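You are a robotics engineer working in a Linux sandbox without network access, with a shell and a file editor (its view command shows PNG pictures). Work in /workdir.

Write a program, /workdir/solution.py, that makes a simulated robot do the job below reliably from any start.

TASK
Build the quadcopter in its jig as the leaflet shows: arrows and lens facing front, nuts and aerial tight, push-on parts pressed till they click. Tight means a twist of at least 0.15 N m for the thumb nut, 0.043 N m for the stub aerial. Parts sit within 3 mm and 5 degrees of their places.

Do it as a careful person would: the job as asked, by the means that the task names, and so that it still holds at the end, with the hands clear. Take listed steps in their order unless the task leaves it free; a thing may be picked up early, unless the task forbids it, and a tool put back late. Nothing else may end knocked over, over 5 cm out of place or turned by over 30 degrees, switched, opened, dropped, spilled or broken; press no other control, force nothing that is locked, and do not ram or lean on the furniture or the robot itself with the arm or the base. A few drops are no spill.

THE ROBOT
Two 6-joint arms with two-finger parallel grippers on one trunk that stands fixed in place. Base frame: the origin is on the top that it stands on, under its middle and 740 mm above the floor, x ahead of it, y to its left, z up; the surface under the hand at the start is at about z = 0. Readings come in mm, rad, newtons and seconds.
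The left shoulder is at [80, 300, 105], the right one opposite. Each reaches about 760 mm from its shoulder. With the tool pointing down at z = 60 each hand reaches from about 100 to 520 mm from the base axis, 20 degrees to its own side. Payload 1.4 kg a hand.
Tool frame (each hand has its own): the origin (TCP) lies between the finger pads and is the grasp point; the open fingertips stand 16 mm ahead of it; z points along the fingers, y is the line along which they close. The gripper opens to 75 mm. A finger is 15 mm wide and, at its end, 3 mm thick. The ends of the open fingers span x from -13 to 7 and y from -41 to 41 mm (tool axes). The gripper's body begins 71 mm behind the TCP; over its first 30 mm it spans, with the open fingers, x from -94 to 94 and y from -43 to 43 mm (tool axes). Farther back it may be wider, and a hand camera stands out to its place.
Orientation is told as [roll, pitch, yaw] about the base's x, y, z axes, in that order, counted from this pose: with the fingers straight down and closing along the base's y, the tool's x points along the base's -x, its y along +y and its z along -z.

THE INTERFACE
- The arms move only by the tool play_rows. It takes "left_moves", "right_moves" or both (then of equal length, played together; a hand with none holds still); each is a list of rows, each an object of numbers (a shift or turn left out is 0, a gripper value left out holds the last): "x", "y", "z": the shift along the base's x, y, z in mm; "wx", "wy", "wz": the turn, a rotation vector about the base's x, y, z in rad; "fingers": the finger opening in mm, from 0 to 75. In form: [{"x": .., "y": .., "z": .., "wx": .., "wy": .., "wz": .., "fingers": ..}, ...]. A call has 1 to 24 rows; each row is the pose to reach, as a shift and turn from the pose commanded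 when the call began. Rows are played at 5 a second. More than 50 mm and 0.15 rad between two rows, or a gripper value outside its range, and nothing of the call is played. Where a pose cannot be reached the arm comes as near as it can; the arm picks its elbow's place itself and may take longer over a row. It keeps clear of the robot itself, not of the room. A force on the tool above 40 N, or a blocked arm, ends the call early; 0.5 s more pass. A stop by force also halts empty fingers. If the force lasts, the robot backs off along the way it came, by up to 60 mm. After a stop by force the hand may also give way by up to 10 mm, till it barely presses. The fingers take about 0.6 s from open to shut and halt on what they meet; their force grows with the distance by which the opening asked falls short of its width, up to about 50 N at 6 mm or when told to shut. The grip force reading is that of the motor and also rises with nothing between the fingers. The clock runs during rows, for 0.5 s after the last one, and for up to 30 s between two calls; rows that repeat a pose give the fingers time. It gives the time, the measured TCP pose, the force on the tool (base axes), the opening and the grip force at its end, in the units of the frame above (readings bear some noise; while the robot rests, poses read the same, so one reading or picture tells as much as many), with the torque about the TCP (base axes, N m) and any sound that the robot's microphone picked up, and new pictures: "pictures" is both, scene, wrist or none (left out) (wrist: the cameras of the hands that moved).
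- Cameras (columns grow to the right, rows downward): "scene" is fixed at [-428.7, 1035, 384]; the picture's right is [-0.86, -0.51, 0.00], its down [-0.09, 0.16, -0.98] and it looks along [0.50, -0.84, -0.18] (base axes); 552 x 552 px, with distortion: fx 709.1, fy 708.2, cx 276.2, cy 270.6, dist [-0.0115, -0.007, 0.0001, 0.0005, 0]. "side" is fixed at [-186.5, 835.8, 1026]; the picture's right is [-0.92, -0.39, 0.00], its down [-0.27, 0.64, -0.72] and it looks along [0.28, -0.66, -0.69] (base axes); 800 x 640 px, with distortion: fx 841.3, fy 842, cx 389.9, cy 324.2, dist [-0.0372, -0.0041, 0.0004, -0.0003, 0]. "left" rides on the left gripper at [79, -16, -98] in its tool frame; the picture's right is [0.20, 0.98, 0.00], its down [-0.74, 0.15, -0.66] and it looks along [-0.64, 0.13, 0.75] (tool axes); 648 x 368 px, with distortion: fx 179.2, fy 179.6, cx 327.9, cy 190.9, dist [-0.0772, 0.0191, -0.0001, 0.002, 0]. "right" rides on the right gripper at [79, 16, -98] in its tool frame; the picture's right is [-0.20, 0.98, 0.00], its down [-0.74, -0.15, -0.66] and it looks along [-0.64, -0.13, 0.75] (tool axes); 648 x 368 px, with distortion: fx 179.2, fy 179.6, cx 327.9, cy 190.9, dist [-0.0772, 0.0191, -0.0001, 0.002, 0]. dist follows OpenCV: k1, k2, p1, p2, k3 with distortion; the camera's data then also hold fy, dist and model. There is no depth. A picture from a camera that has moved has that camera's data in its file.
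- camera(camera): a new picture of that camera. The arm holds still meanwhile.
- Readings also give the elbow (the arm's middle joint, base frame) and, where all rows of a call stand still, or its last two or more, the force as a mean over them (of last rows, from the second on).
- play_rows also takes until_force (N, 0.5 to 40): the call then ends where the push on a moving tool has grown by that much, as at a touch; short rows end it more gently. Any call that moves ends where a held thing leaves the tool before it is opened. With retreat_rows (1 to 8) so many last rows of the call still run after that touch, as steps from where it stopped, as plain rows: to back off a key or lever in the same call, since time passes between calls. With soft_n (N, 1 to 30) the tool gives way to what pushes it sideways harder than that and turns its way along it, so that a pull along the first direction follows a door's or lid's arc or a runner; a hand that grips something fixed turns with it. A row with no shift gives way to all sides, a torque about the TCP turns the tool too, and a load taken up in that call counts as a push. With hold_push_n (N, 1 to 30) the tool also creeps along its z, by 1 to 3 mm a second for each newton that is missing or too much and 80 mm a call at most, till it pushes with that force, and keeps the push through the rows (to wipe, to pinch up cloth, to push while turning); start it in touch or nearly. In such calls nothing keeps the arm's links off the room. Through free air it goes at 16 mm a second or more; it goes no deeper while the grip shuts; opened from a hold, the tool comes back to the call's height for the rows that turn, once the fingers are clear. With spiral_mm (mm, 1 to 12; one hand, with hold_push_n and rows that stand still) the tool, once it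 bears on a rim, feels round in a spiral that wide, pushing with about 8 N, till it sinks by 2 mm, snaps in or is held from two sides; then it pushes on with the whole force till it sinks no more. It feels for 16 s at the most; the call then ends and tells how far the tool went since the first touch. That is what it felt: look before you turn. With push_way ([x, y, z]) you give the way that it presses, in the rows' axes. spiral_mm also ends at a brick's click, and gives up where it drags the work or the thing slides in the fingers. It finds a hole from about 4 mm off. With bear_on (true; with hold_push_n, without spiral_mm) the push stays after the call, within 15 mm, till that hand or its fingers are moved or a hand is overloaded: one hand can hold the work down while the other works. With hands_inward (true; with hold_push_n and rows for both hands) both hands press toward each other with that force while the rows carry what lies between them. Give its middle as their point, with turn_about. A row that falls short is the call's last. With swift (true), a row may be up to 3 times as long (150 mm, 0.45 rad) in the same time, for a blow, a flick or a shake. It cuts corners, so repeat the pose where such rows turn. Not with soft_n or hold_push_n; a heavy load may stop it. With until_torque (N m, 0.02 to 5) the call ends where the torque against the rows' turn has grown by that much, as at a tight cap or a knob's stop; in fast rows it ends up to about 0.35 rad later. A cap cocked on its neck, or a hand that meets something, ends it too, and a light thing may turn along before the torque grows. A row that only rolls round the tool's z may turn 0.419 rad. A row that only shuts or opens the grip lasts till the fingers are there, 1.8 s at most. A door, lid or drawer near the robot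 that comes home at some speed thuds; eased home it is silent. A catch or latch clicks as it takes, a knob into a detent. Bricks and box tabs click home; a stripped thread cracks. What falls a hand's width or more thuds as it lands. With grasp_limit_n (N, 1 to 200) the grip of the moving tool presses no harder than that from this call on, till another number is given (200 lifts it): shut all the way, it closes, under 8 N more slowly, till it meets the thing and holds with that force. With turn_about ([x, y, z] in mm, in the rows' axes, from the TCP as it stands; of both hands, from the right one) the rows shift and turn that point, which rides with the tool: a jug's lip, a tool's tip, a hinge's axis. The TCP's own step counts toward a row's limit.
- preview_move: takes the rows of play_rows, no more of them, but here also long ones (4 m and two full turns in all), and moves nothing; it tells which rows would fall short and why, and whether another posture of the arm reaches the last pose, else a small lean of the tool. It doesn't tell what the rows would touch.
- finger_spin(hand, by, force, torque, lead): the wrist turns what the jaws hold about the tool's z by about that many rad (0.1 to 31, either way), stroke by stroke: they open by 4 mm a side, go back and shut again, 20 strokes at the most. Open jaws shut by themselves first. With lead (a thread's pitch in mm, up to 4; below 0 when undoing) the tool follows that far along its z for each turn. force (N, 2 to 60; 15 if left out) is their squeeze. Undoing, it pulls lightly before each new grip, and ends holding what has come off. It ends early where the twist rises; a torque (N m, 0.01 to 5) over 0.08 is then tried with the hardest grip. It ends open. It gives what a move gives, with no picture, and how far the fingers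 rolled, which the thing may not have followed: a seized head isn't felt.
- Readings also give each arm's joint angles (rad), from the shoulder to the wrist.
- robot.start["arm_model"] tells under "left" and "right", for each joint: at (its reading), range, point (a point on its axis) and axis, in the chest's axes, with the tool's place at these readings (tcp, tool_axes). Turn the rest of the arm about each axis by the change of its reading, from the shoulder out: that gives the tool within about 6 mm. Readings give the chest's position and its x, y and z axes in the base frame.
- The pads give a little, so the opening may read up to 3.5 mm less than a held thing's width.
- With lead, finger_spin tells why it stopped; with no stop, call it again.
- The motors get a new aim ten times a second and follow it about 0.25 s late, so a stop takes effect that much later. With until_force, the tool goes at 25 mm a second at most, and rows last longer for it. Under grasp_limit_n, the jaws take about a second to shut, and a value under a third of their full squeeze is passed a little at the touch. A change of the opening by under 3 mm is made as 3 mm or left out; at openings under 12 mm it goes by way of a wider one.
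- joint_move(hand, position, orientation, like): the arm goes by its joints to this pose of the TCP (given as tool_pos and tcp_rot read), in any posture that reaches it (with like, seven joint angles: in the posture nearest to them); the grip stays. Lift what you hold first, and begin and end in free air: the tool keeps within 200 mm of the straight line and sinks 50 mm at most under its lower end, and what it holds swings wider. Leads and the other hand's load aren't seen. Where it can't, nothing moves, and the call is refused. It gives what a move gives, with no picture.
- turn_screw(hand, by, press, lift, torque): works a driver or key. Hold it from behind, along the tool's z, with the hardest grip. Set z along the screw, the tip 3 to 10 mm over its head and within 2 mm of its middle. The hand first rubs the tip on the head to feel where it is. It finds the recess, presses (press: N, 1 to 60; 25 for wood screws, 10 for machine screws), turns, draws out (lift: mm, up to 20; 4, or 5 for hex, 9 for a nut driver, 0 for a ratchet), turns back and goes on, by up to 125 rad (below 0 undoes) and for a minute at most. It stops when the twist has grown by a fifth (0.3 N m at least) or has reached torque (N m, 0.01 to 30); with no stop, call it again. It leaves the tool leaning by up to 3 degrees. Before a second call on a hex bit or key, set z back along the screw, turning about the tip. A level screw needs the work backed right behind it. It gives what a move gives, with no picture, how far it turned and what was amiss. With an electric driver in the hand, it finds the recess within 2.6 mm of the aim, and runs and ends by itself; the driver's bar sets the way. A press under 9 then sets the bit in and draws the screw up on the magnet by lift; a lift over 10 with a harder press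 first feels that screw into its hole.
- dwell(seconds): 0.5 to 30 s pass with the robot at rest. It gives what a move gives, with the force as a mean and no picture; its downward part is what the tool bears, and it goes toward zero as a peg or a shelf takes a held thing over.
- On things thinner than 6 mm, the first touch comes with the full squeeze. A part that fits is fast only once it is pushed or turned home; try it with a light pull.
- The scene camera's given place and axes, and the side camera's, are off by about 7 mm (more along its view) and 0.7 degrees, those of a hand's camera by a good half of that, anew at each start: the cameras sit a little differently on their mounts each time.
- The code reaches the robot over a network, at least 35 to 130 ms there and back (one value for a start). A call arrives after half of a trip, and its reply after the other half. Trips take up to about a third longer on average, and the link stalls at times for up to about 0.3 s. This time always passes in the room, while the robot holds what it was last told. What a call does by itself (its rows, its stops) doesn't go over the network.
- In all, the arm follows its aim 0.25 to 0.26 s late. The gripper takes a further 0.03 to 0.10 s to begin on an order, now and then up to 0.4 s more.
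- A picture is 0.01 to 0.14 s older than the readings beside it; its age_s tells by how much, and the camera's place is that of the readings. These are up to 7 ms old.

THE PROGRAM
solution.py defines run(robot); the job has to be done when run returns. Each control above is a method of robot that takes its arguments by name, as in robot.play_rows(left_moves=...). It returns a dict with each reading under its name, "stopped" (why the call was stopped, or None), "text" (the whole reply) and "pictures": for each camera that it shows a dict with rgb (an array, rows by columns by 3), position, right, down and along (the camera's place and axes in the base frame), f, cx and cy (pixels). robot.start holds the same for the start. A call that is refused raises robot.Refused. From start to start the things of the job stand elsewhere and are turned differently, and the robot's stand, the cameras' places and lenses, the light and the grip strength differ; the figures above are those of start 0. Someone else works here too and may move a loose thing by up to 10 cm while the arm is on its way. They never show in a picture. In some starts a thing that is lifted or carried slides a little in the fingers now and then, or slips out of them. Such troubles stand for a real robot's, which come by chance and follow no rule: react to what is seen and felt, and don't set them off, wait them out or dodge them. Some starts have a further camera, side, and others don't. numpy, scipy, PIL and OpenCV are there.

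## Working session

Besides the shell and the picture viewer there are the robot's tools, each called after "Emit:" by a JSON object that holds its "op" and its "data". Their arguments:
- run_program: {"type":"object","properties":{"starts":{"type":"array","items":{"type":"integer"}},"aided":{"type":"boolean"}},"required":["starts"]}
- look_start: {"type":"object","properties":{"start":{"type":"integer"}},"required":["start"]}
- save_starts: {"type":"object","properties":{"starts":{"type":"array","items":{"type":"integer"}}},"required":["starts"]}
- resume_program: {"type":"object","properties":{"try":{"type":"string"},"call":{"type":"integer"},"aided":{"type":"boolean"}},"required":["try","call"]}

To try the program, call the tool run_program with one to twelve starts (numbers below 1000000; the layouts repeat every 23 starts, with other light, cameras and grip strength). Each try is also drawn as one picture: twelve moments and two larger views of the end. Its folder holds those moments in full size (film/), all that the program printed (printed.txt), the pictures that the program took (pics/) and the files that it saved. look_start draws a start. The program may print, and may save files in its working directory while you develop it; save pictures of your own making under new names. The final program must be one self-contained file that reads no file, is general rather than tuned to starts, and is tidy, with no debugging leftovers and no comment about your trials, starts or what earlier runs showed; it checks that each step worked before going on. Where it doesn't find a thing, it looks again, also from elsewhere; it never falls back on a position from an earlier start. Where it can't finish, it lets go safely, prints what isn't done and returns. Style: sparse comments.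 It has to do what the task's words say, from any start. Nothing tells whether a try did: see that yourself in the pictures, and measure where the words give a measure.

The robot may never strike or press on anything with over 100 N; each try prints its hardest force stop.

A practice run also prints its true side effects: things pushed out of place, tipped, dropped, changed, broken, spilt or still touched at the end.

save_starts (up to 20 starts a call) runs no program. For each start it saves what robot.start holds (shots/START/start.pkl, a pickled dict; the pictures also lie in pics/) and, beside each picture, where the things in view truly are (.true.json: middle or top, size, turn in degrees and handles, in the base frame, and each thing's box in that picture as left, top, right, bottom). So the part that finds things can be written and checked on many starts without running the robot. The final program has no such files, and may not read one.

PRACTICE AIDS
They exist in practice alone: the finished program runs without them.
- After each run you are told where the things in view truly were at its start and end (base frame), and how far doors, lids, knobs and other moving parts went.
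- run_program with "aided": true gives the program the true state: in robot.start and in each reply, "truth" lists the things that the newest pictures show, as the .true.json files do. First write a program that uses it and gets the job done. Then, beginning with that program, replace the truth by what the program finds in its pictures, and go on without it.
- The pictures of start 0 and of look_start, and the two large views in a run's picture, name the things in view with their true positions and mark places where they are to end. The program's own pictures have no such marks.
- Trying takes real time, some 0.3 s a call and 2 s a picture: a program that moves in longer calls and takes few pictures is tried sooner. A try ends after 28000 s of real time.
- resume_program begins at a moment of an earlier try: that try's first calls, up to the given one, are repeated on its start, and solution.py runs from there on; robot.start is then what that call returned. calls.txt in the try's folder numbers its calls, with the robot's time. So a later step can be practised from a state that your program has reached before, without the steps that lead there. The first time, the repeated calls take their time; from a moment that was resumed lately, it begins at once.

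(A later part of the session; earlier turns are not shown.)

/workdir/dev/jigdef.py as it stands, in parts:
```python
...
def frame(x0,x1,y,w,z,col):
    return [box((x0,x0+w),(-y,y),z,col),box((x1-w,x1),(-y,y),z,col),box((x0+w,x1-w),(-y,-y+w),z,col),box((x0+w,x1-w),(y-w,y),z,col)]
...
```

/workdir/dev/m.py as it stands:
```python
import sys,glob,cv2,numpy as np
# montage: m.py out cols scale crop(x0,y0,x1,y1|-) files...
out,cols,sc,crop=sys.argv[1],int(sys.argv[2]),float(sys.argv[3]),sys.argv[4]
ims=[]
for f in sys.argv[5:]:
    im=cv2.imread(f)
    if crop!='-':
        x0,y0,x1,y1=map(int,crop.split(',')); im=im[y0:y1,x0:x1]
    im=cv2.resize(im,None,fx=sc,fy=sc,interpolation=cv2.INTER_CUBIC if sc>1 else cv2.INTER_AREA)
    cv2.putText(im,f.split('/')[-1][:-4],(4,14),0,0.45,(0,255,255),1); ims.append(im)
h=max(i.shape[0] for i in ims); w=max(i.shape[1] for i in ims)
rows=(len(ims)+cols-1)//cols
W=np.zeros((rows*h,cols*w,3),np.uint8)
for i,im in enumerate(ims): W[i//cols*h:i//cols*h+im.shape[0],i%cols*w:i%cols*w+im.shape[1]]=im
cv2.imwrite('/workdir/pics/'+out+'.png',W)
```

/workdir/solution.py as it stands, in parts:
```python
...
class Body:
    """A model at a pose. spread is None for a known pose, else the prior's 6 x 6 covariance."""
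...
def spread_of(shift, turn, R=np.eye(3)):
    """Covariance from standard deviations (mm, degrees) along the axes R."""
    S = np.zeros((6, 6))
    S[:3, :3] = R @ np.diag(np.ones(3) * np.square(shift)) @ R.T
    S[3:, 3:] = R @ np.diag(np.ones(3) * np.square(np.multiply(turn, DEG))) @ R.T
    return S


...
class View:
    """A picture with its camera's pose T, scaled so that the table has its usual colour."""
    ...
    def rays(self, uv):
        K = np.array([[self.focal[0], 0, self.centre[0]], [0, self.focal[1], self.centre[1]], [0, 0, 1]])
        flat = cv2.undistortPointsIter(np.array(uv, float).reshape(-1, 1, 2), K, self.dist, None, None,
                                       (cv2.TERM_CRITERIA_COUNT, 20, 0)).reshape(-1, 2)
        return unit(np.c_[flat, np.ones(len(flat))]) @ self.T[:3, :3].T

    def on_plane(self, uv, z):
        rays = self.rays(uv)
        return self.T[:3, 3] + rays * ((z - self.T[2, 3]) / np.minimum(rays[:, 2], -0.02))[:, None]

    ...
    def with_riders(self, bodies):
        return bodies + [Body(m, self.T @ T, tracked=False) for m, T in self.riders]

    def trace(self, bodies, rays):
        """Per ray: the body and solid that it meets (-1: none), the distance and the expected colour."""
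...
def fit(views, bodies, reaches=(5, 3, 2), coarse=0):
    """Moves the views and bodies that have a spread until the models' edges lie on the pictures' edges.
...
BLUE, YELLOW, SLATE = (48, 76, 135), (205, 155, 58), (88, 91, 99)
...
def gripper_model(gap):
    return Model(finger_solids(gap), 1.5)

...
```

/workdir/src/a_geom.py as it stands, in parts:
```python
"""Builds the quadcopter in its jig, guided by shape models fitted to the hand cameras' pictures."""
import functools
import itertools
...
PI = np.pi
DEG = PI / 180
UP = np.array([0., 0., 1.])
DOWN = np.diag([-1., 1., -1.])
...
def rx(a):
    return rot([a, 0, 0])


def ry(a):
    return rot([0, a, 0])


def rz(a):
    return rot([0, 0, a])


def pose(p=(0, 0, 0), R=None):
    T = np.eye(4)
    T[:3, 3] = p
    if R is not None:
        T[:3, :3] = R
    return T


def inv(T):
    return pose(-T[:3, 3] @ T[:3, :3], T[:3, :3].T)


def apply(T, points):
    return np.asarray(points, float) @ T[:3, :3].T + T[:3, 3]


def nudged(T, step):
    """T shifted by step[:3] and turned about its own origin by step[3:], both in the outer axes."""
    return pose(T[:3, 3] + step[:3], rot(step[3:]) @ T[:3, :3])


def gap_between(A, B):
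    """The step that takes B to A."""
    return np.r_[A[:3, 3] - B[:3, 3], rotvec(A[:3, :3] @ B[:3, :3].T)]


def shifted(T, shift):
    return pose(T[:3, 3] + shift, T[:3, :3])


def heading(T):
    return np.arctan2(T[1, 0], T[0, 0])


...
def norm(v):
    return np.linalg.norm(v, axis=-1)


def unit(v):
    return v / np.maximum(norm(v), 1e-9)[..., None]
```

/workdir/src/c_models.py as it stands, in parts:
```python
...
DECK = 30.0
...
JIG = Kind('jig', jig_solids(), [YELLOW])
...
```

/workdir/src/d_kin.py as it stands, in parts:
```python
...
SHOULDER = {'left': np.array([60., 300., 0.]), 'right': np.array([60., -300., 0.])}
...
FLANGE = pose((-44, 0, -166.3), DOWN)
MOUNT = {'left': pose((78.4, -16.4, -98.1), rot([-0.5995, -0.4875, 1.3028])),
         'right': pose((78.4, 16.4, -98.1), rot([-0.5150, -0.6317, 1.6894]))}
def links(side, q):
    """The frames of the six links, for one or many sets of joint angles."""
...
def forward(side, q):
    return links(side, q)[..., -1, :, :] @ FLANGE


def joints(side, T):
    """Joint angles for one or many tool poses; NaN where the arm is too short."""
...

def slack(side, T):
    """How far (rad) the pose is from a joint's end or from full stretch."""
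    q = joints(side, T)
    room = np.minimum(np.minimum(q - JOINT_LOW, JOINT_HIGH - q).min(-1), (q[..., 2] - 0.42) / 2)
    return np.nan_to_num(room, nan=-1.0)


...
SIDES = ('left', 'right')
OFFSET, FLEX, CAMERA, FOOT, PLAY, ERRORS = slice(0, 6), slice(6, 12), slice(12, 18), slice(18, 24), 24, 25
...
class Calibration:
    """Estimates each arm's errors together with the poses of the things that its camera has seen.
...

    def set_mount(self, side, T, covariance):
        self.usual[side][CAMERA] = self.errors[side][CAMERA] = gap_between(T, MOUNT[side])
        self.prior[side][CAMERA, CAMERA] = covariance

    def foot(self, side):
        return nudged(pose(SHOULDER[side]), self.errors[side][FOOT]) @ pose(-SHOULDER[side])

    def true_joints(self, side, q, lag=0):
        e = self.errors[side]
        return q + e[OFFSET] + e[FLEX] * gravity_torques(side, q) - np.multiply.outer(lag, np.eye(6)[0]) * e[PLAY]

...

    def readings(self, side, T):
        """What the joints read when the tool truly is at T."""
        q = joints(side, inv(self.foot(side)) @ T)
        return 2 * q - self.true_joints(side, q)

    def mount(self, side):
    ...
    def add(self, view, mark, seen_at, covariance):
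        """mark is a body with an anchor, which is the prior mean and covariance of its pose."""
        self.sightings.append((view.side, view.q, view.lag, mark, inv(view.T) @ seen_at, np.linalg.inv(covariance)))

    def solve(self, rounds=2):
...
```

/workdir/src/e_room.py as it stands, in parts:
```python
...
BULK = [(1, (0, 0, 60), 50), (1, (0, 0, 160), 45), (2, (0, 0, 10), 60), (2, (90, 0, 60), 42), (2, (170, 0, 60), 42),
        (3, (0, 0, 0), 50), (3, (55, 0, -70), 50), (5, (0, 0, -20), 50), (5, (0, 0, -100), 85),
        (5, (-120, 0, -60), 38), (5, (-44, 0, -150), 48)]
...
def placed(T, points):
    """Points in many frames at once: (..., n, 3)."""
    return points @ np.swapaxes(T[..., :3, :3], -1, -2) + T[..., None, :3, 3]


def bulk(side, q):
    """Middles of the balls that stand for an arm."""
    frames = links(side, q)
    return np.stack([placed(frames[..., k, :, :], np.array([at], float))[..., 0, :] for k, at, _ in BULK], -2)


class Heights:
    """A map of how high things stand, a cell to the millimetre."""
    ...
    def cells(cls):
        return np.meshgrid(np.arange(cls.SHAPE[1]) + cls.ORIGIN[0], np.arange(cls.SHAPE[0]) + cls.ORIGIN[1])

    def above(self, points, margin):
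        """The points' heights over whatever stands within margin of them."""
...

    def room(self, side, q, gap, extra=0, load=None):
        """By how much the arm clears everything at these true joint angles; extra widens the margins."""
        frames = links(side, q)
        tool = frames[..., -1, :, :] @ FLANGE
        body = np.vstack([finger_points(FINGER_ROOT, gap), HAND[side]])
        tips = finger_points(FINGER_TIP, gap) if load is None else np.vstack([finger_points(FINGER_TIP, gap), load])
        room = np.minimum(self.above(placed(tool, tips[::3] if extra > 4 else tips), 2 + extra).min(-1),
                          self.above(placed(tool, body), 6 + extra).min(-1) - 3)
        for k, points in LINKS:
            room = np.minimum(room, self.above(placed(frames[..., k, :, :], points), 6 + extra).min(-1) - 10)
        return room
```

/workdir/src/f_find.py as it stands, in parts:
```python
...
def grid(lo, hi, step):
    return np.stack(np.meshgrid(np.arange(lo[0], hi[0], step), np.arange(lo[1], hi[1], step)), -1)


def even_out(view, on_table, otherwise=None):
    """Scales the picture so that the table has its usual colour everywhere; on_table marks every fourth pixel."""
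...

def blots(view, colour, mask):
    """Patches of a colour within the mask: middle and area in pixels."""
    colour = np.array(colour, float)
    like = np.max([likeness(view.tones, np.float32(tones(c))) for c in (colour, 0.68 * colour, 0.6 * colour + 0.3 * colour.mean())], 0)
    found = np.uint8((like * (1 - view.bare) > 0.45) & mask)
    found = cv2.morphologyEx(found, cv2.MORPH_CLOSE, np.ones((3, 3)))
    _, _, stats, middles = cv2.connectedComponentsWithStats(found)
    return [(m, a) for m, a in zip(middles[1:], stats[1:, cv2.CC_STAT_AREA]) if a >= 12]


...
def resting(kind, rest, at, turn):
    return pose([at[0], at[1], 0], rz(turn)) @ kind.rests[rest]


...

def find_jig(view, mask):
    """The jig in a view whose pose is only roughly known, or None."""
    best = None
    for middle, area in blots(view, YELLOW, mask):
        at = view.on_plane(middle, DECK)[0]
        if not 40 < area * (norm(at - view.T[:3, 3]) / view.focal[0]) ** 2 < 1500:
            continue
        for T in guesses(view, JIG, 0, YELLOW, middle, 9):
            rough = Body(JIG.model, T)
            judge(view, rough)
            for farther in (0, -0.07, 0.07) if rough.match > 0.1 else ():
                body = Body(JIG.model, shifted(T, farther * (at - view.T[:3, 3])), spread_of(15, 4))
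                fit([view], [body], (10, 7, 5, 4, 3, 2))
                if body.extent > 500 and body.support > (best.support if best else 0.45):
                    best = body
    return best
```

```bash
cd /workdir && python dev/m.py a 2 0.8 - shots/1/pics/000_right.png shots/1/pics/000_side.png runs/007_start1/pics/024_right.png runs/007_start1/film/07_34s.png; python - <<'EOF'
import json,glob
for s in range(23):
    t=json.load(open(f'/workdir/shots/{s}/pics/000_scene.true.json'))
    th={}
    for f in glob.glob(f'/workdir/shots/{s}/pics/*.true.json'):
        for x in json.load(open(f))['things']: th[(x['name'],tuple(x['centre']))]=x
    ys=sorted((c[1],c[0],n) for n,c in th)
    print(s,len(th),ys[:2],ys[-1])
EOF
```

```text
0 16 [(-389.0, 548.0, 'flight controller'), (-350.0, 472.0, 'teal propeller')] (319.0, 364.0, 'stub aerial')
1 16 [(-259.0, 232.0, 'flight controller'), (-245.0, 620.0, 'dome cover')] (509.0, 428.0, 'stub aerial')
2 16 [(-362.0, 280.0, 'dome cover'), (-120.0, 226.0, 'power board')] (497.0, 335.0, 'thumb nut')
3 16 [(-351.0, 154.0, 'flight controller'), (-336.0, 283.0, 'dome cover')] (464.0, 392.0, 'stub aerial')
4 16 [(-431.0, 280.0, 'teal propeller'), (-388.0, 380.0, 'dome cover')] (459.0, 507.0, 'nose camera')
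5 16 [(-496.0, 271.0, 'dome cover'), (-448.0, 423.0, 'teal propeller')] (353.0, 239.0, 'thumb nut')
6 16 [(-335.0, 275.0, 'dome cover'), (-202.0, 409.0, 'flight controller')] (443.0, 292.0, 'thumb nut')
7 16 [(-413.0, 432.0, 'orange propeller'), (-388.0, 364.0, 'dome cover')] (443.0, 496.0, 'nose camera')
8 16 [(-420.0, 293.0, 'orange propeller'), (-400.0, 380.0, 'flight controller')] (394.0, 439.0, 'motor arm')
9 16 [(-366.0, 454.0, 'positioning puck'), (-321.0, 169.0, 'dome cover')] (454.0, 268.0, 'thumb nut')
10 16 [(-413.0, 506.0, 'teal propeller'), (-402.0, 154.0, 'dome cover')] (331.0, 418.0, 'stub aerial')
11 16 [(-477.0, 649.0, 'flight controller'), (-386.0, 352.0, 'dome cover')] (360.0, 425.0, 'stub aerial')
12 16 [(-325.0, 176.0, 'dome cover'), (-300.0, 496.0, 'flight controller')] (454.0, 485.0, 'stub aerial')
13 16 [(-525.0, 220.0, 'flight controller'), (-334.0, 271.0, 'positioning puck')] (365.0, 274.0, 'thumb nut')
14 16 [(-400.0, 244.0, 'dome cover'), (-397.0, 567.0, 'power board')] (447.0, 274.0, 'thumb nut')
15 16 [(-305.0, 485.0, 'power board'), (-173.0, 257.0, 'flight controller')] (446.0, 559.0, 'nose camera')
16 16 [(-389.0, 472.0, 'teal propeller'), (-339.0, 224.0, 'dome cover')] (511.0, 284.0, 'thumb nut')
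17 16 [(-499.0, 271.0, 'dome cover'), (-417.0, 451.0, 'positioning puck')] (326.0, 248.0, 'thumb nut')
18 16 [(-461.0, 364.0, 'teal propeller'), (-425.0, 283.0, 'flight controller')] (324.0, 527.0, 'nose camera')
19 16 [(-459.0, 495.0, 'flight controller'), (-366.0, 196.0, 'teal propeller')] (449.0, 298.0, 'nose camera')
20 16 [(-461.0, 245.0, 'dome cover'), (-456.0, 393.0, 'positioning puck')] (311.0, 278.0, 'thumb nut')
21 16 [(-402.0, 318.0, 'dome cover'), (-300.0, 348.0, 'positioning puck')] (425.0, 356.0, 'stub aerial')
22 16 [(-474.0, 130.0, 'teal propeller'), (-431.0, 170.0, 'flight controller')] (349.0, 285.0, 'thumb nut')
```

View /workdir/pics/a.png

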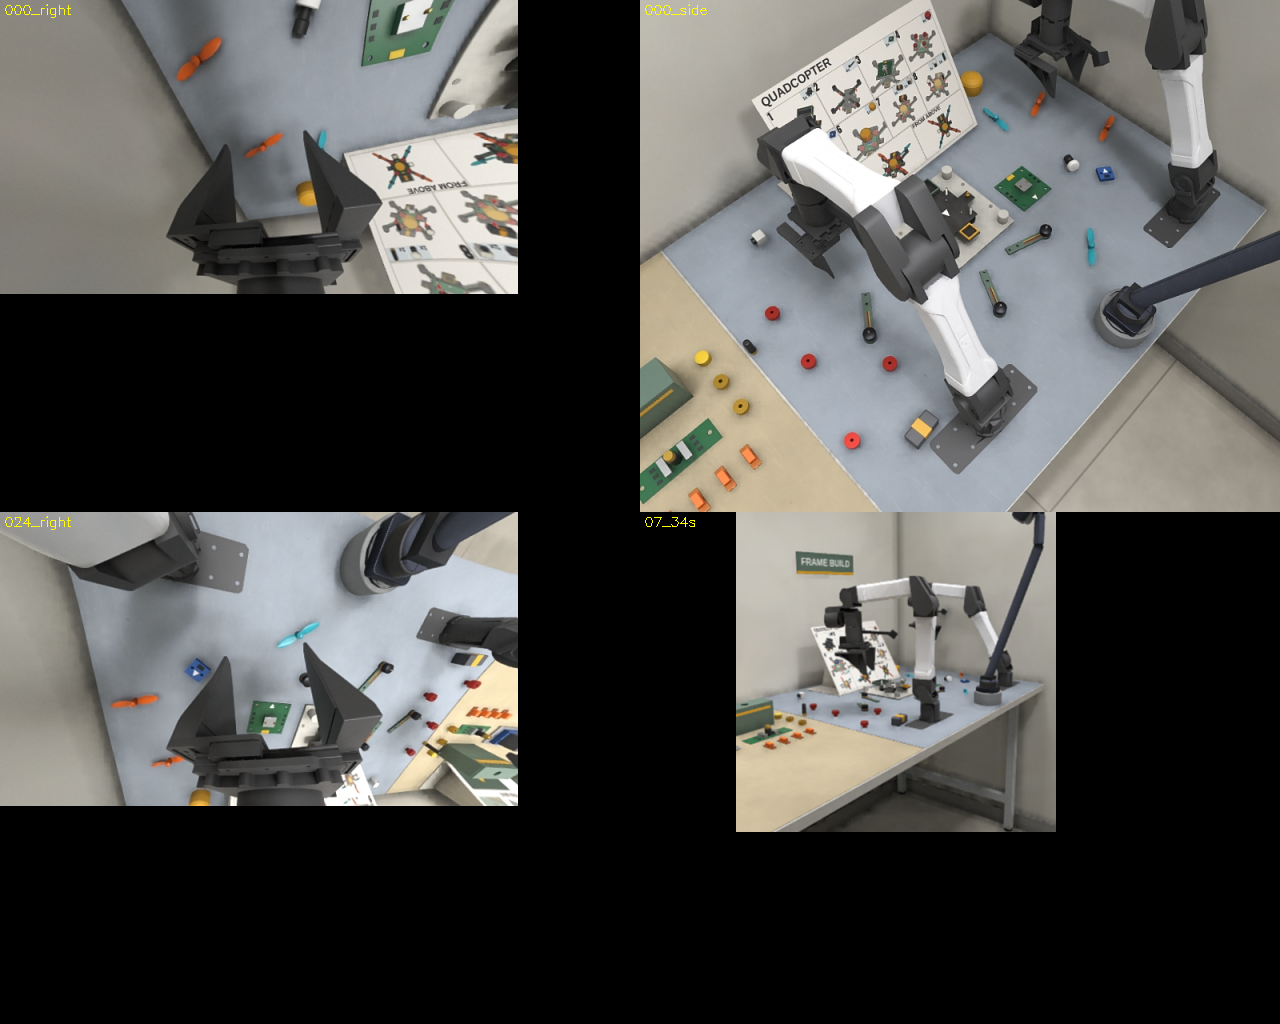

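```bash
cd /workdir && sed -n 1,200p dev/fing.py | head -50; tail -5 src/d_kin.py
```

```text
for f in ['src/a_geom.py','src/b_vision.py','src/d_kin.py','dev/tools.py']: exec(open(f).read())
GRIP=(62,62,65)
FD=dict(xt=3,xb=-4,t0=2.2,z0=16,x1=6.5,t1=7,z1=0,b1=-19,x2=7,t2=27,z2=-42,b2=-45,zb2=-24,b3=-62,zb3=-42,gi=0.0)
def mk(D,gap):
    d=type('D',(),D); S=[]
    for s in (-1,1):
        def P(pts): return [(x,s*(gap/2+y),z) for x,y,z in pts]
        knee=[(d.x1,d.gi,d.z1),(d.x1,d.t1,d.z1),(d.b1,d.gi,d.z1),(d.b1,3,d.z1)]
        S.append(Solid(P([(d.xt,d.gi,d.z0),(d.xt,d.t0,d.z0),(d.xb,d.gi,d.z0),(d.xb,d.t0,d.z0)]+knee),GRIP))
        S.append(Solid(P(knee+[(d.x2,d.gi,d.z2),(d.x2,d.t2,d.z2),(d.b2,d.gi,d.zb2),(d.b3,d.gi,d.zb3),(d.b3,15,d.zb3)]),GRIP))
        S.append(box((-90,9),sorted((s*(gap/2-35),s*(gap/2+30))),(-70,d.z2+2),GRIP,0))
    return S
groups=[]
for s in range(26):
    st=pickle.load(open(f'shots/{s}/start.pkl','rb'))
    for h in SIDES:
        v=View(st['pictures'][h],MOUNT[h]); v.T0=v.T; v.spread=spread_of(2.2,0.4); groups.append((v,st[h+'_finger_gap'],None))
LL=pickle.load(open('runs/005_start0/log.pkl','rb'))
for h in SIDES:
    for e,g in zip([e for e in LL if e['tag']=='fing' and e['hand']==h],(0,15,30,50,75)):
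        v=View(e['pic'],MOUNT[h]); v.spread=None; groups.append((v,g,groups[SIDES.index(h)][0]))
D=dict(FD); keys=[k for k in D if k not in('z0',)]; sig=np.array([{'gi':0.3,'xt':1.5,'x1':1,'x2':1.5,'t0':0.7}.get(k,4) for k in keys])
for rd in range(25):
    reach=5 if rd<3 else 2.5
    cache={}; Hs=np.diag(sig**-2.); gs=np.array([FD[k]-D[k] for k in keys])/sig**2; out=[]
    for v,gap,same in groups:
        gap=round(gap)
        if gap not in cache:
            M=Model(mk(D,gap),1.5); dP=[]
            for k in keys:
                c=np.vstack([s.points for s in mk({**D,k:D[k]+0.01},gap)]); dP.append((c[M.first]*(1-M.share[:,None])+c[M.second]*M.share[:,None]-M.points)/0.01)
            cache[gap]=M,np.array(dP)
        M,dP=cache[gap]; b=Body(M,np.eye(4))
        if same: v.T=same.T
        else:
            v.T=v.T0; v.spread=spread_of(2.2,0.4)
        e,=fit([v],[b],(7,4,reach) if not same else (reach,)); out.append((v,e,b.support))
        r,world,slope=e.residuals(v,[b]); w=e.weight*e.score/(1+(r/(0.6*reach))**2)**2*(5 if same else 1)
        J=np.c_[-np.c_[slope,np.cross(world-v.T[:3,3],slope)],np.einsum('kni,ni->nk',dP[:,e.index],slope)]
        H=J.T@(J*w[:,None]); g=J.T@(w*r)
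        if same: Hs+=H[6:,6:]; gs+=g[6:]; continue
        info=np.linalg.inv(v.spread); H[:6,:6]+=info; g[:6]+=info@gap_between(v.T0,v.T)
        X=np.linalg.solve(H[:6,:6],H[:6,6:]); Hs+=H[6:,6:]-H[6:,:6]@X; gs+=g[6:]-X.T@g[:6]
    st=np.linalg.solve(Hs,gs)
    for k,s in zip(keys,st): D[k]+=float(np.clip(s,-3,3))
    if rd>21: print(rd,"%.2f"%np.mean([o[2] for o in out]),st)
print({k:round(v,2) for k,v in D.items()})
E_=np.array([gap_between(v.T,v.T0) for v,g,s in groups[:52]])*[1,1,1,57,57,57]
print(E_[:2],E_[::2].mean(0),E_[1::2].mean(0),E_.std(0),np.sqrt(np.diag(groups[0][0].doubt))*[1,1,1,57,57,57])
montage([draw(out[k][0],out[k][1],3,crop=(200,140,480,280),gamma=0.6) for k in (8,13,57,59)],2)
            step = np.linalg.solve(H, g)
            for side in SIDES:
                self.errors[side] = self.errors[side] + step[slot[side]]
            for m in marks:
                m.T = nudged(m.T, step[slot[id(m)]])
```

```bash
cd /workdir && python - <<'EOF'
import re
s=open('src/e_room.py').read()
s=s.replace('''def bulk(side, q):
    """Middles of the balls that stand for an arm."""
    frames = links(side, q)
    return np.stack([placed(frames[..., k, :, :], np.array([at], float))[..., 0, :] for k, at, _ in BULK], -2)
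''','''def bulk(frames):
    """Middles of the balls that stand for an arm."""
    return np.stack([placed(frames[..., k, :, :], np.array([at], float))[..., 0, :] for k, at, _ in BULK], -2)


def apart(frames, other):
    """The distance between two arms."""
    radii = np.array([r for *_, r in BULK])
    return (norm(bulk(frames)[..., None, :] - bulk(other)) - radii - radii[:, None]).min((-1, -2))
''')
s=s.replace('''    def room(self, side, q, gap, extra=0, load=None):
        """By how much the arm clears everything at these true joint angles; extra widens the margins."""
        frames = links(side, q)
''','''    def room(self, side, frames, gap, extra=0, load=None):
        """By how much an arm with these link frames clears everything; extra widens the margins."""
''')
open('src/e_room.py','w').write(s)
EOF
cat > src/g_hand.py <<'EOF'


# ---------------------------------------------------------------- one arm

BAND = np.array([0.2, 0.38, 0.32, 0.32, 0.26, 0.2]) * DEG
ROW_KEYS = ('x', 'y', 'z', 'wx', 'wy', 'wz')


class Fault(Exception):
    """A step went wrong."""


class Hand:
    """An arm with its gripper and camera.

    q is what the joints read and aim what they were last told; friction keeps the two up to BAND apart.
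    load is the part in the fingers and grip its pose in the camera's frame.
    """

    def __init__(self, robot, side, calibration):
        self.robot, self.side, self.cal = robot, side, calibration
        self.q = self.load = self.grip = self.table_colour = None
        self.lag, self.finger_fits = 0.0, []
        self.read(robot.start)
        self.aim = self.q

    def read(self, reply):
        turn = Rotation.from_euler('xyz', reply[self.side + '_tcp_rot']).as_matrix() @ DOWN
        q = joints(self.side, pose(reply[self.side + '_tool_pos'], turn))
        if self.q is not None:
            self.lag = np.clip(self.lag + (q[0] - self.q[0]) / (0.08 * DEG), -1, 1)
        self.q, self.reply = q, reply
        self.gap, self.force = reply[self.side + '_finger_gap'], np.array(reply[self.side + '_force'])

    def frames(self, q=None):
        return self.cal.frames(self.side, self.q if q is None else q, self.lag)

    def tool(self, q=None):
        return self.frames(q)[..., -1, :, :] @ FLANGE

    def camera(self):
        return self.tool() @ self.cal.mount(self.side)

    def readings(self, T):
        return self.cal.readings(self.side, T, self.lag)

    def play(self, aims, fingers=None, look=False, **how):
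        """Plays joint aims as rows and tells why they were stopped, if they were."""
        for k in range(0, len(aims), 16):
            start, before = forward(self.side, self.aim), self.q
            rows = [dict(zip(ROW_KEYS, gap_between(T, start).tolist())) for T in forward(self.side, aims[k:k + 16])]
            if fingers is not None:
                rows[0]['fingers'] = float(fingers)
            self.read(self.robot.play_rows(**{self.side + '_moves': rows}, pictures='wrist' if look else 'none', **how))
            if self.reply['stopped'] or 'hold_push_n' in how:
                self.aim = self.q
                return self.reply['stopped']
            self.aim = aims[k:k + 16][-1]
            self.miss, moved = self.aim - self.q, self.q - before
        return None

    def sweep(self, q, stride=40):
        """Goes straight through joint space, easing in and out."""
        lead = np.where(abs(q - self.q) > 0.3 * DEG, np.sign(q - self.q) * BAND, self.aim - self.q)
        for n in itertools.count(2):
            share = np.linspace(0, 1, n + 1)[:, None]
            aims = self.aim + (share - 0.7 * np.sin(2 * PI * share) / (2 * PI)) * (q + lead - self.aim)
            T = forward(self.side, aims)
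            if norm(np.diff(T[:, :3, 3], axis=0)).max() < stride and norm(np.diff(T[:, :3, :3], axis=0)).max() < 0.1:
                break
        stopped = self.play(aims[1:])
        if stopped or abs(self.q - q).max() > 2.5 * DEG:
            self.aim = self.q
            raise Fault(f'the {self.side} arm was held up on its way')

    def picture(self):
        self.play(self.aim[None], look=True)
        view = View(self.reply['pictures'][self.side], self.camera())
        view.side, view.q, view.lag = self.side, self.q, self.lag
        view.riders = [(gripper_model(round(self.gap)), inv(self.cal.mount(self.side)))]
        return view

    def find_mount(self, view):
        """Places the camera on the gripper by where it sees the open fingers."""
        seen, fingers = copy.copy(view), Body(gripper_model(round(self.gap)), np.eye(4))
        seen.T, seen.spread, seen.riders = MOUNT[self.side], spread_of(2.6, 0.4), []
        fit([seen], [fingers], (7, 4, 2.5))
        if fingers.support > 0.55:
            self.finger_fits.append(gap_between(seen.T, MOUNT[self.side]))
            self.cal.set_mount(self.side, np.median(self.finger_fits, 0), seen.doubt)
EOF
python - <<'EOF'
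s=open('/workdir/src/d_kin.py').read()
s=s.replace('''    def set_mount(self, side, T, covariance):
        self.usual[side][CAMERA] = self.errors[side][CAMERA] = gap_between(T, MOUNT[side])''','''    def set_mount(self, side, step, covariance):
        self.usual[side][CAMERA] = self.errors[side][CAMERA] = step''')
s=s.replace('''    def readings(self, side, T):
        """What the joints read when the tool truly is at T."""
        q = joints(side, inv(self.foot(side)) @ T)
        return 2 * q - self.true_joints(side, q)
''','''    def readings(self, side, T, lag=0):
        """What the joints read when the tool truly is at T."""
        true = q = joints(side, inv(self.foot(side)) @ T)
        for _ in range(2):
            q = q + true - self.true_joints(side, q, lag)
        return q
''')
s=s.replace('''def slack(side, T):
    """How far (rad) the pose is from a joint's end or from full stretch."""
    q = joints(side, T)
''','''def slack(q):
    """How far (rad) joint angles are from a joint's end or from full stretch."""
''')
open('/workdir/src/d_kin.py','w').write(s)
s=open('/workdir/src/a_geom.py').read()
s=s.replace('import functools','import copy\nimport functools')
open('/workdir/src/a_geom.py','w').write(s)
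EOF
cat > src/h_cell.py <<'EOF'


# ---------------------------------------------------------------- the workplace

GAZES = np.array([rz(a) @ ry(-p) @ rx(s) @ DOWN for a in np.arange(24) * PI / 12
                  for p in (-0.35, -0.15, 0, 0.15, 0.3, 0.45, 0.65) for s in (-0.4, -0.2, 0, 0.2, 0.4)])
SIGHT = unit(np.array([0, -0.42, 1]))
FLOOR_GRID = grid((-60, -720), (860, 680), 4)


class Cell:
    """The two arms, what they have found, and their ways through it."""

    def __init__(self, robot):
        self.cal = Calibration()
        self.hands = [Hand(robot, side, self.cal) for side in SIDES]
        self.jig, self.parts, self.views = None, [], []
        self.table, self.table_turn = np.array([[-20., -425.], [735., 340.]]), 0.0
        self.leaflet = None
        self.lay_ground()

    def other(self, hand):
        return self.hands[1 - self.hands.index(hand)]

    def off_table(self, points):
        """Distances beyond the table's front, right, back and left edges."""
        local = points[..., :2] @ rz(self.table_turn)[:2, :2]
        return np.concatenate([self.table[0] - local, local - self.table[1]], -1)

    def lay_ground(self):
        """The heights of all that never moves. Walls stand at the back and right, other work lies on the left."""
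        x, y = Heights.cells()
        beyond = self.off_table(np.stack([x, y], -1))
        ground = 70. * (beyond[..., 3] > 20) + 900. * (beyond[..., 1:3] > 0).any(-1)
        ground += 900. * (np.hypot(x, y) < 55) + 170. * (np.hypot(x - 60, abs(y) - 300) < 55)
        ground += 5. * ((abs(x - 55) < 45) & (abs(abs(y) - 300) < 108))
        if self.jig is None:
            ground = np.maximum(ground, np.clip((x - 455) * 1.6, 65, 280))
        else:
            ground = np.maximum(ground, np.clip((x - self.jig.T[0, 3] - 125) * 1.6, 65, 280))
        self.ground = np.float32(ground)
        self.remap()

    def remap(self):
        self.heights = Heights(self.ground)

    def room(self, hand, q, extra=10):
        frames = hand.frames(q)
        load = None if hand.load is None else apply(self.cal.mount(hand.side) @ hand.grip, hand.load.kind.skin)
        return np.minimum(self.heights.room(hand.side, frames, hand.gap, extra, load),
                          apart(frames, self.other(hand).frames()) + 5)

    def clear_way(self, hand, a, b, least):
        n = int(abs(b - a).max() / 0.03) + 2
        return self.room(hand, np.linspace(a, b, n)).min() > least

    def detours(self, hand, q):
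        """Postures above this one and drawn in toward the shoulder."""
        T = hand.tool(q)
        inward = unit((SHOULDER[hand.side] - T[:3, 3]) * [1, 1, 0])
        found = hand.readings(np.array([shifted(T, up * UP + back * inward) for up, back in
                                        ((30, 0), (60, 0), (40, 40), (110, 0), (90, 70), (160, 40), (130, 140))]))
        return [q, *found[slack(found) > 0.03]]

    def route(self, hand, q):
        least = min(12, *self.room(hand, np.array([hand.q, q])) - 0.5)
        starts = [a for a in self.detours(hand, hand.q) if self.clear_way(hand, hand.q, a, least)]
        ends = [b for b in self.detours(hand, q) if self.clear_way(hand, b, q, least)]
        pairs = sorted(itertools.product(range(len(starts)), range(len(ends))), key=sum)
        for via in ([], [self.parked(hand)]):
            for i, j in pairs:
                way = [starts[i], *via, ends[j]]
                if all(self.clear_way(hand, a, b, max(least, 4)) for a, b in zip(way, way[1:])):
                    return way[i == 0:] + [q] * (j > 0)
        return None

    def parked(self, hand):
        return hand.readings(pose(SHOULDER[hand.side] * [1, 0.97, 0] + [165, 0, 190], DOWN))

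    def park(self, hand):
        if abs(hand.q - self.parked(hand)).max() > 0.15:
            self.travel(hand, self.parked(hand), False)

    def travel(self, hand, q, make_way=True):
        if make_way:
            self.park(self.other(hand))
        way = self.route(hand, q)
        if way is None:
            raise Fault(f'the {hand.side} arm has no free way')
        for step in way:
            hand.sweep(step)

    # ------------------------------------------------------------ looking

    def viewpoints(self, hand, target, distances):
        """Postures that look at a point, with how slanted the view is and the distance."""
        mount = self.cal.mount(hand.side)
        ray = mount[:3, :3] @ SIGHT
        T = np.array([pose(target - R @ (mount[:3, 3] + d * ray), R) for R in GAZES for d in distances])
        q, slant = hand.readings(T), np.arccos(-T[:, 2, :3] @ ray)
        good = np.flatnonzero((slack(q) > 0.1) & (q[:, 2] < 2.5) & (slant < 1.0))
        good = good[self.room(hand, q[good], 16) > 18] if len(good) else good
        return q[good], slant[good], np.tile(distances, len(GAZES))[good]

    def look_from(self, hand, postures, cost):
        """A picture from the cheapest of the postures that the arm can get to."""
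        for k in np.argsort(cost)[:6]:
            if self.route(hand, postures[k]):
                self.travel(hand, postures[k])
                return self.look(hand)
        return None

    def look_at(self, hand, target, distance=250, slant=0.0):
        self.park(self.other(hand))
        q, slants, distances = self.viewpoints(hand, target, distance * np.array([0.85, 1, 1.15, 1.35]))
        return self.look_from(hand, q, 1.5 * (slants - slant) ** 2 + abs(distances - distance) / 150
                              + 0.1 * abs(q - hand.q).max(1, initial=0))

    def look(self, hand):
        view = hand.picture()
        pixels = grid((1.5, 1.5), view.size, 4)
        spots = view.on_plane(pixels, 0)
        free = view.trace(view.with_riders([self.jig] if self.jig else []), view.rays(pixels))[0] < 0
        free &= (self.off_table(spots).max(1) < -10) & (norm(spots - view.T[:3, 3]) < 700)
        plain = free & (self.heights.above(spots, 0) > -66)
        even_out(view, plain.reshape(pixels.shape[:2]), hand.table_colour)
        hand.table_colour = view.table_colour
        return view

    def sight_jig(self, view):
        """Finds the jig in a view and learns the arm's errors from it."""
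        seen = None
        if self.jig and any(s[0] == view.side for s in self.cal.sightings):
            seen = Body(self.jig.model, self.jig.T, spread_of(8, 3))
            fit([view], [seen], (6, 4, 3, 2), coarse=12)
        if seen is None or seen.support < 0.58:
            seen = find_jig(view)
        if seen is None or seen.support < 0.5 or seen.extent < 450:
            return False
        if self.jig is None:
            self.jig = Body(JIG.model, resting(JIG, 0, seen.T[:2, 3], heading(seen.T)))
            self.jig.anchor = self.jig.T, spread_of((100, 100, 0.01), (0.01, 0.01, 30))
        self.cal.add(view, self.jig, seen.T, 4 * seen.doubt + spread_of(0.35, 0.1))
        self.cal.solve(3)
        return True

    def calibrate(self, hand):
        """Looks at the jig from postures that differ as much as can be."""
        self.park(self.other(hand))
        been, sighted = [], 0
        for _ in range(16):
            centre = self.jig.T[:3, 3] if self.jig else np.array([360., 0, 0])
            q, slant, _ = self.viewpoints(hand, centre + 15 * UP, np.array([205, 250, 310] if sighted > 1 else [260, 300]))
            novelty = np.min([norm((q - b) * [1.5, 2, 2, 1.5, 1.5, 0.7]) for b in been], 0) if been else 0
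            view = self.look_from(hand, q, (0.8 if sighted > 1 else 3) * slant ** 2 - novelty)
            been.append(hand.q)
            if view is not None:
                hand.find_mount(view)
                view.T = hand.camera()
                view.riders = [(gripper_model(round(hand.gap)), inv(self.cal.mount(hand.side)))]
                self.views.append(view)
                sighted += self.sight_jig(view)
            if sighted >= 7:
                return
        raise Fault(f'the {hand.side} camera has not found the jig')
EOF
python - <<'EOF'
s=open('/workdir/src/f_find.py').read()
s=s.replace('def find_jig(view, mask):','def find_jig(view):')
s=s.replace('''blots(view, YELLOW, mask):
        at = view.on_plane(middle, DECK)[0]
        if not 40 < area * (norm(at - view.T[:3, 3]) / view.focal[0]) ** 2 < 1500:''','''blots(view, YELLOW):
        at = view.on_plane(middle, DECK)[0]
        if not 40 < area * (norm(at - view.T[:3, 3]) / view.focal[0]) ** 2 < 1500 or norm((at[:2] - [300, 0]) / [170, 220]) > 1:''')
s=s.replace('def blots(view, colour, mask):','def blots(view, colour, mask=True):')
open('/workdir/src/f_find.py','w').write(s)
EOF
cat > dev/common.py <<'EOF'


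import pickle,time,os,sys,traceback
np.set_printoptions(precision=2,suppress=True,linewidth=170)
def slim(v):
    v=copy.copy(v); v.raw=np.uint8(v.raw); v.riders=[]
    for k in ('image','tones','bare'): v.__dict__.pop(k,None)
    return v.__dict__
EOF
cat > dev/e3.py <<'EOF'
def run(robot):
    try: print('can read', os.listdir('/workdir'))
    except Exception as e: print('cannot read',e)
    c=Cell(robot); t=time.process_time(); LOG=[]
    rd=Hand.read
    def read(self,reply):
        rd(self,reply)
        if norm(self.force)>6: print('FORCE',self.side,self.force,self.tool()[:3,3])
    Hand.read=read
    try:
        for h in c.hands: c.park(h)
        for h in c.hands:
            c.calibrate(h); c.lay_ground(); c.park(h); c.views.append(c.look(h))
            print(h.side,len(c.views),'fits',len(h.finger_fits),np.std(h.finger_fits,0)[:3],'cpu %.0f'%(time.process_time()-t))
        print(c.jig.T[:3,3],heading(c.jig.T)/DEG,np.array([m[3] for m in c.cal.misfit]).round(1))
        h=c.hands[1]
        for P in ([330,-200,120],[430,-120,140]):
            T=pose(P,rz(0.5)@DOWN); q=h.readings(T); c.travel(h,q); LOG.append(('sweep',h.aim,h.q,q))
            for d in [1]*5+[-1]*10+[1]*5:
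                h.play((h.aim+d*0.15*DEG)[None]); LOG.append(('step',h.aim,h.q,h.force))
            h.play(np.array([h.aim]*10)); LOG.append(('hold',h.aim,h.q,h.force))
    except Exception: traceback.print_exc(file=sys.stdout)
    pickle.dump(dict(views=[slim(v) for v in c.views],errors=c.cal.errors,jig=c.jig and c.jig.T,log=LOG),open('log.pkl','wb'))
EOF
cat > dev/mk.sh <<'EOF'
#!/bin/bash
cd /workdir; cat src/[a-y]_*.py dev/common.py "$@" > solution.py; python -m py_compile solution.py
EOF
chmod +x dev/mk.sh; dev/mk.sh dev/e3.py
cat > /tmp/fake.py <<'EOF'
exec(open('/workdir/solution.py').read())
class R:
    start=pickle.load(open('/workdir/shots/0/start.pkl','rb')); n=0
    def __init__(s): s.cur=dict(s.start); s.T={h:pose(s.start[h+'_tool_pos'],Rotation.from_euler('xyz',s.start[h+'_tcp_rot']).as_matrix()@DOWN) for h in SIDES}
    def play_rows(s,**k):
        for h in SIDES:
            if h+'_moves' in k:
                rows=k[h+'_moves']; print(len(rows),end=' '); r=rows[-1]; s.T[h]=nudged(s.T[h],np.array([r[x] for x in ROW_KEYS]))
                s.cur[h+'_tool_pos']=s.T[h][:3,3]; s.cur[h+'_tcp_rot']=Rotation.from_matrix(s.T[h][:3,:3]@DOWN).as_euler('xyz')
        return dict(s.cur,stopped=None,text='')
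os.chdir('/tmp'); t=time.time(); run(R()); print(time.time()-t)
for v in pickle.load(open('log.pkl','rb'))['views']: print(v['q'],v['T'][:3,3])
EOF
python /tmp/fake.py
```

```text
can read ['src', 'shots', 'solution.py', 'dev', '__pycache__', 'pics', 'start0', 'runs']
9 8 16 7 1 16 16 16 16 9 1 14 1 16 16 16 7 1 4 1 16 16 16 16 9 1 16 16 16 7 1 14 1 4 1 4 1 16 16 16 12 1 16 16 16 16 4 1 16 16 16 16 3 1 16 16 16 15 1 2 1 4 1 Traceback (most recent call last):
  File "<string>", line 1202, in run
  File "<string>", line 1181, in calibrate
Fault: the left camera has not found the jig
60.91749358177185
[-0.44  0.38  1.34  1.34  1.92 -1.76] [376.84   3.3  274.36]
[-1.1   0.05  1.78  1.01  1.28  1.87] [334.65  62.27 267.63]
[-1.05  0.48  1.13  1.42  1.35  1.07] [324.    70.11 261.37]
[-0.41 -0.03  1.94  0.83  1.94 -1.61] [293.76  46.09 263.7 ]
[-0.47  0.08  1.59  1.19  1.86 -1.86] [328.98  19.27 311.17]
[-1.14  0.36  1.37  1.34  1.22  1.76] [345.29  12.35 273.85]
[-0.62  0.49  1.07  1.42  1.7  -0.89] [276.07   9.3  260.36]
[-0.58  0.24  1.45  1.22  1.71 -1.66] [312.46 -19.17 270.78]
[-0.41  0.26  1.53  1.16  1.94 -1.53] [338.92  24.75 269.75]
[-0.4   0.47  1.24  1.37  1.97 -1.23] [345.92  29.94 272.54]
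[-1.16  0.22  1.58  1.15  1.2   1.54] [319.98  54.44 267.61]
[-0.47  0.08  1.74  1.02  1.87 -1.86] [331.56  18.28 274.44]
[-0.82  0.25  1.26  1.43  1.61  1.8 ] [401.68 111.17 289.8 ]
[-0.6   0.26  1.28  1.38  1.71 -1.68] [305.24 -23.7  308.13]
[-0.41  0.25  1.38  1.32  1.94 -1.52] [334.63  28.81 311.74]
[-0.35  0.17  1.71  1.    2.04 -1.27] [306.95  61.98 263.43]
```

```bash
cd /workdir && python - <<'EOF'
s=open('/workdir/src/g_hand.py').read()
a=s.index('        for n in itertools.count(2):'); b=s.index('        stopped = self.play(aims[1:])')
s=s[:a]+'''        T = forward(self.side, np.linspace(self.aim, q + lead, 21))
        moves, turns = norm(np.diff(T[:, :3, 3], axis=0)), norm(norm(np.diff(T[:, :3, :3], axis=0))) / np.sqrt(2)
        steps = np.r_[0.4, np.ones(int(20 * max(moves.max() / stride, turns.max() / 0.125))), 0.6, 0.25, 0.06]
        aims = self.aim + (steps.cumsum() / steps.sum())[:, None] * (q + lead - self.aim)
'''+s[b:].replace('aims[1:]','aims')
open('/workdir/src/g_hand.py','w').write(s)
EOF
dev/mk.sh dev/e3.py
```

```text
(no output)
```

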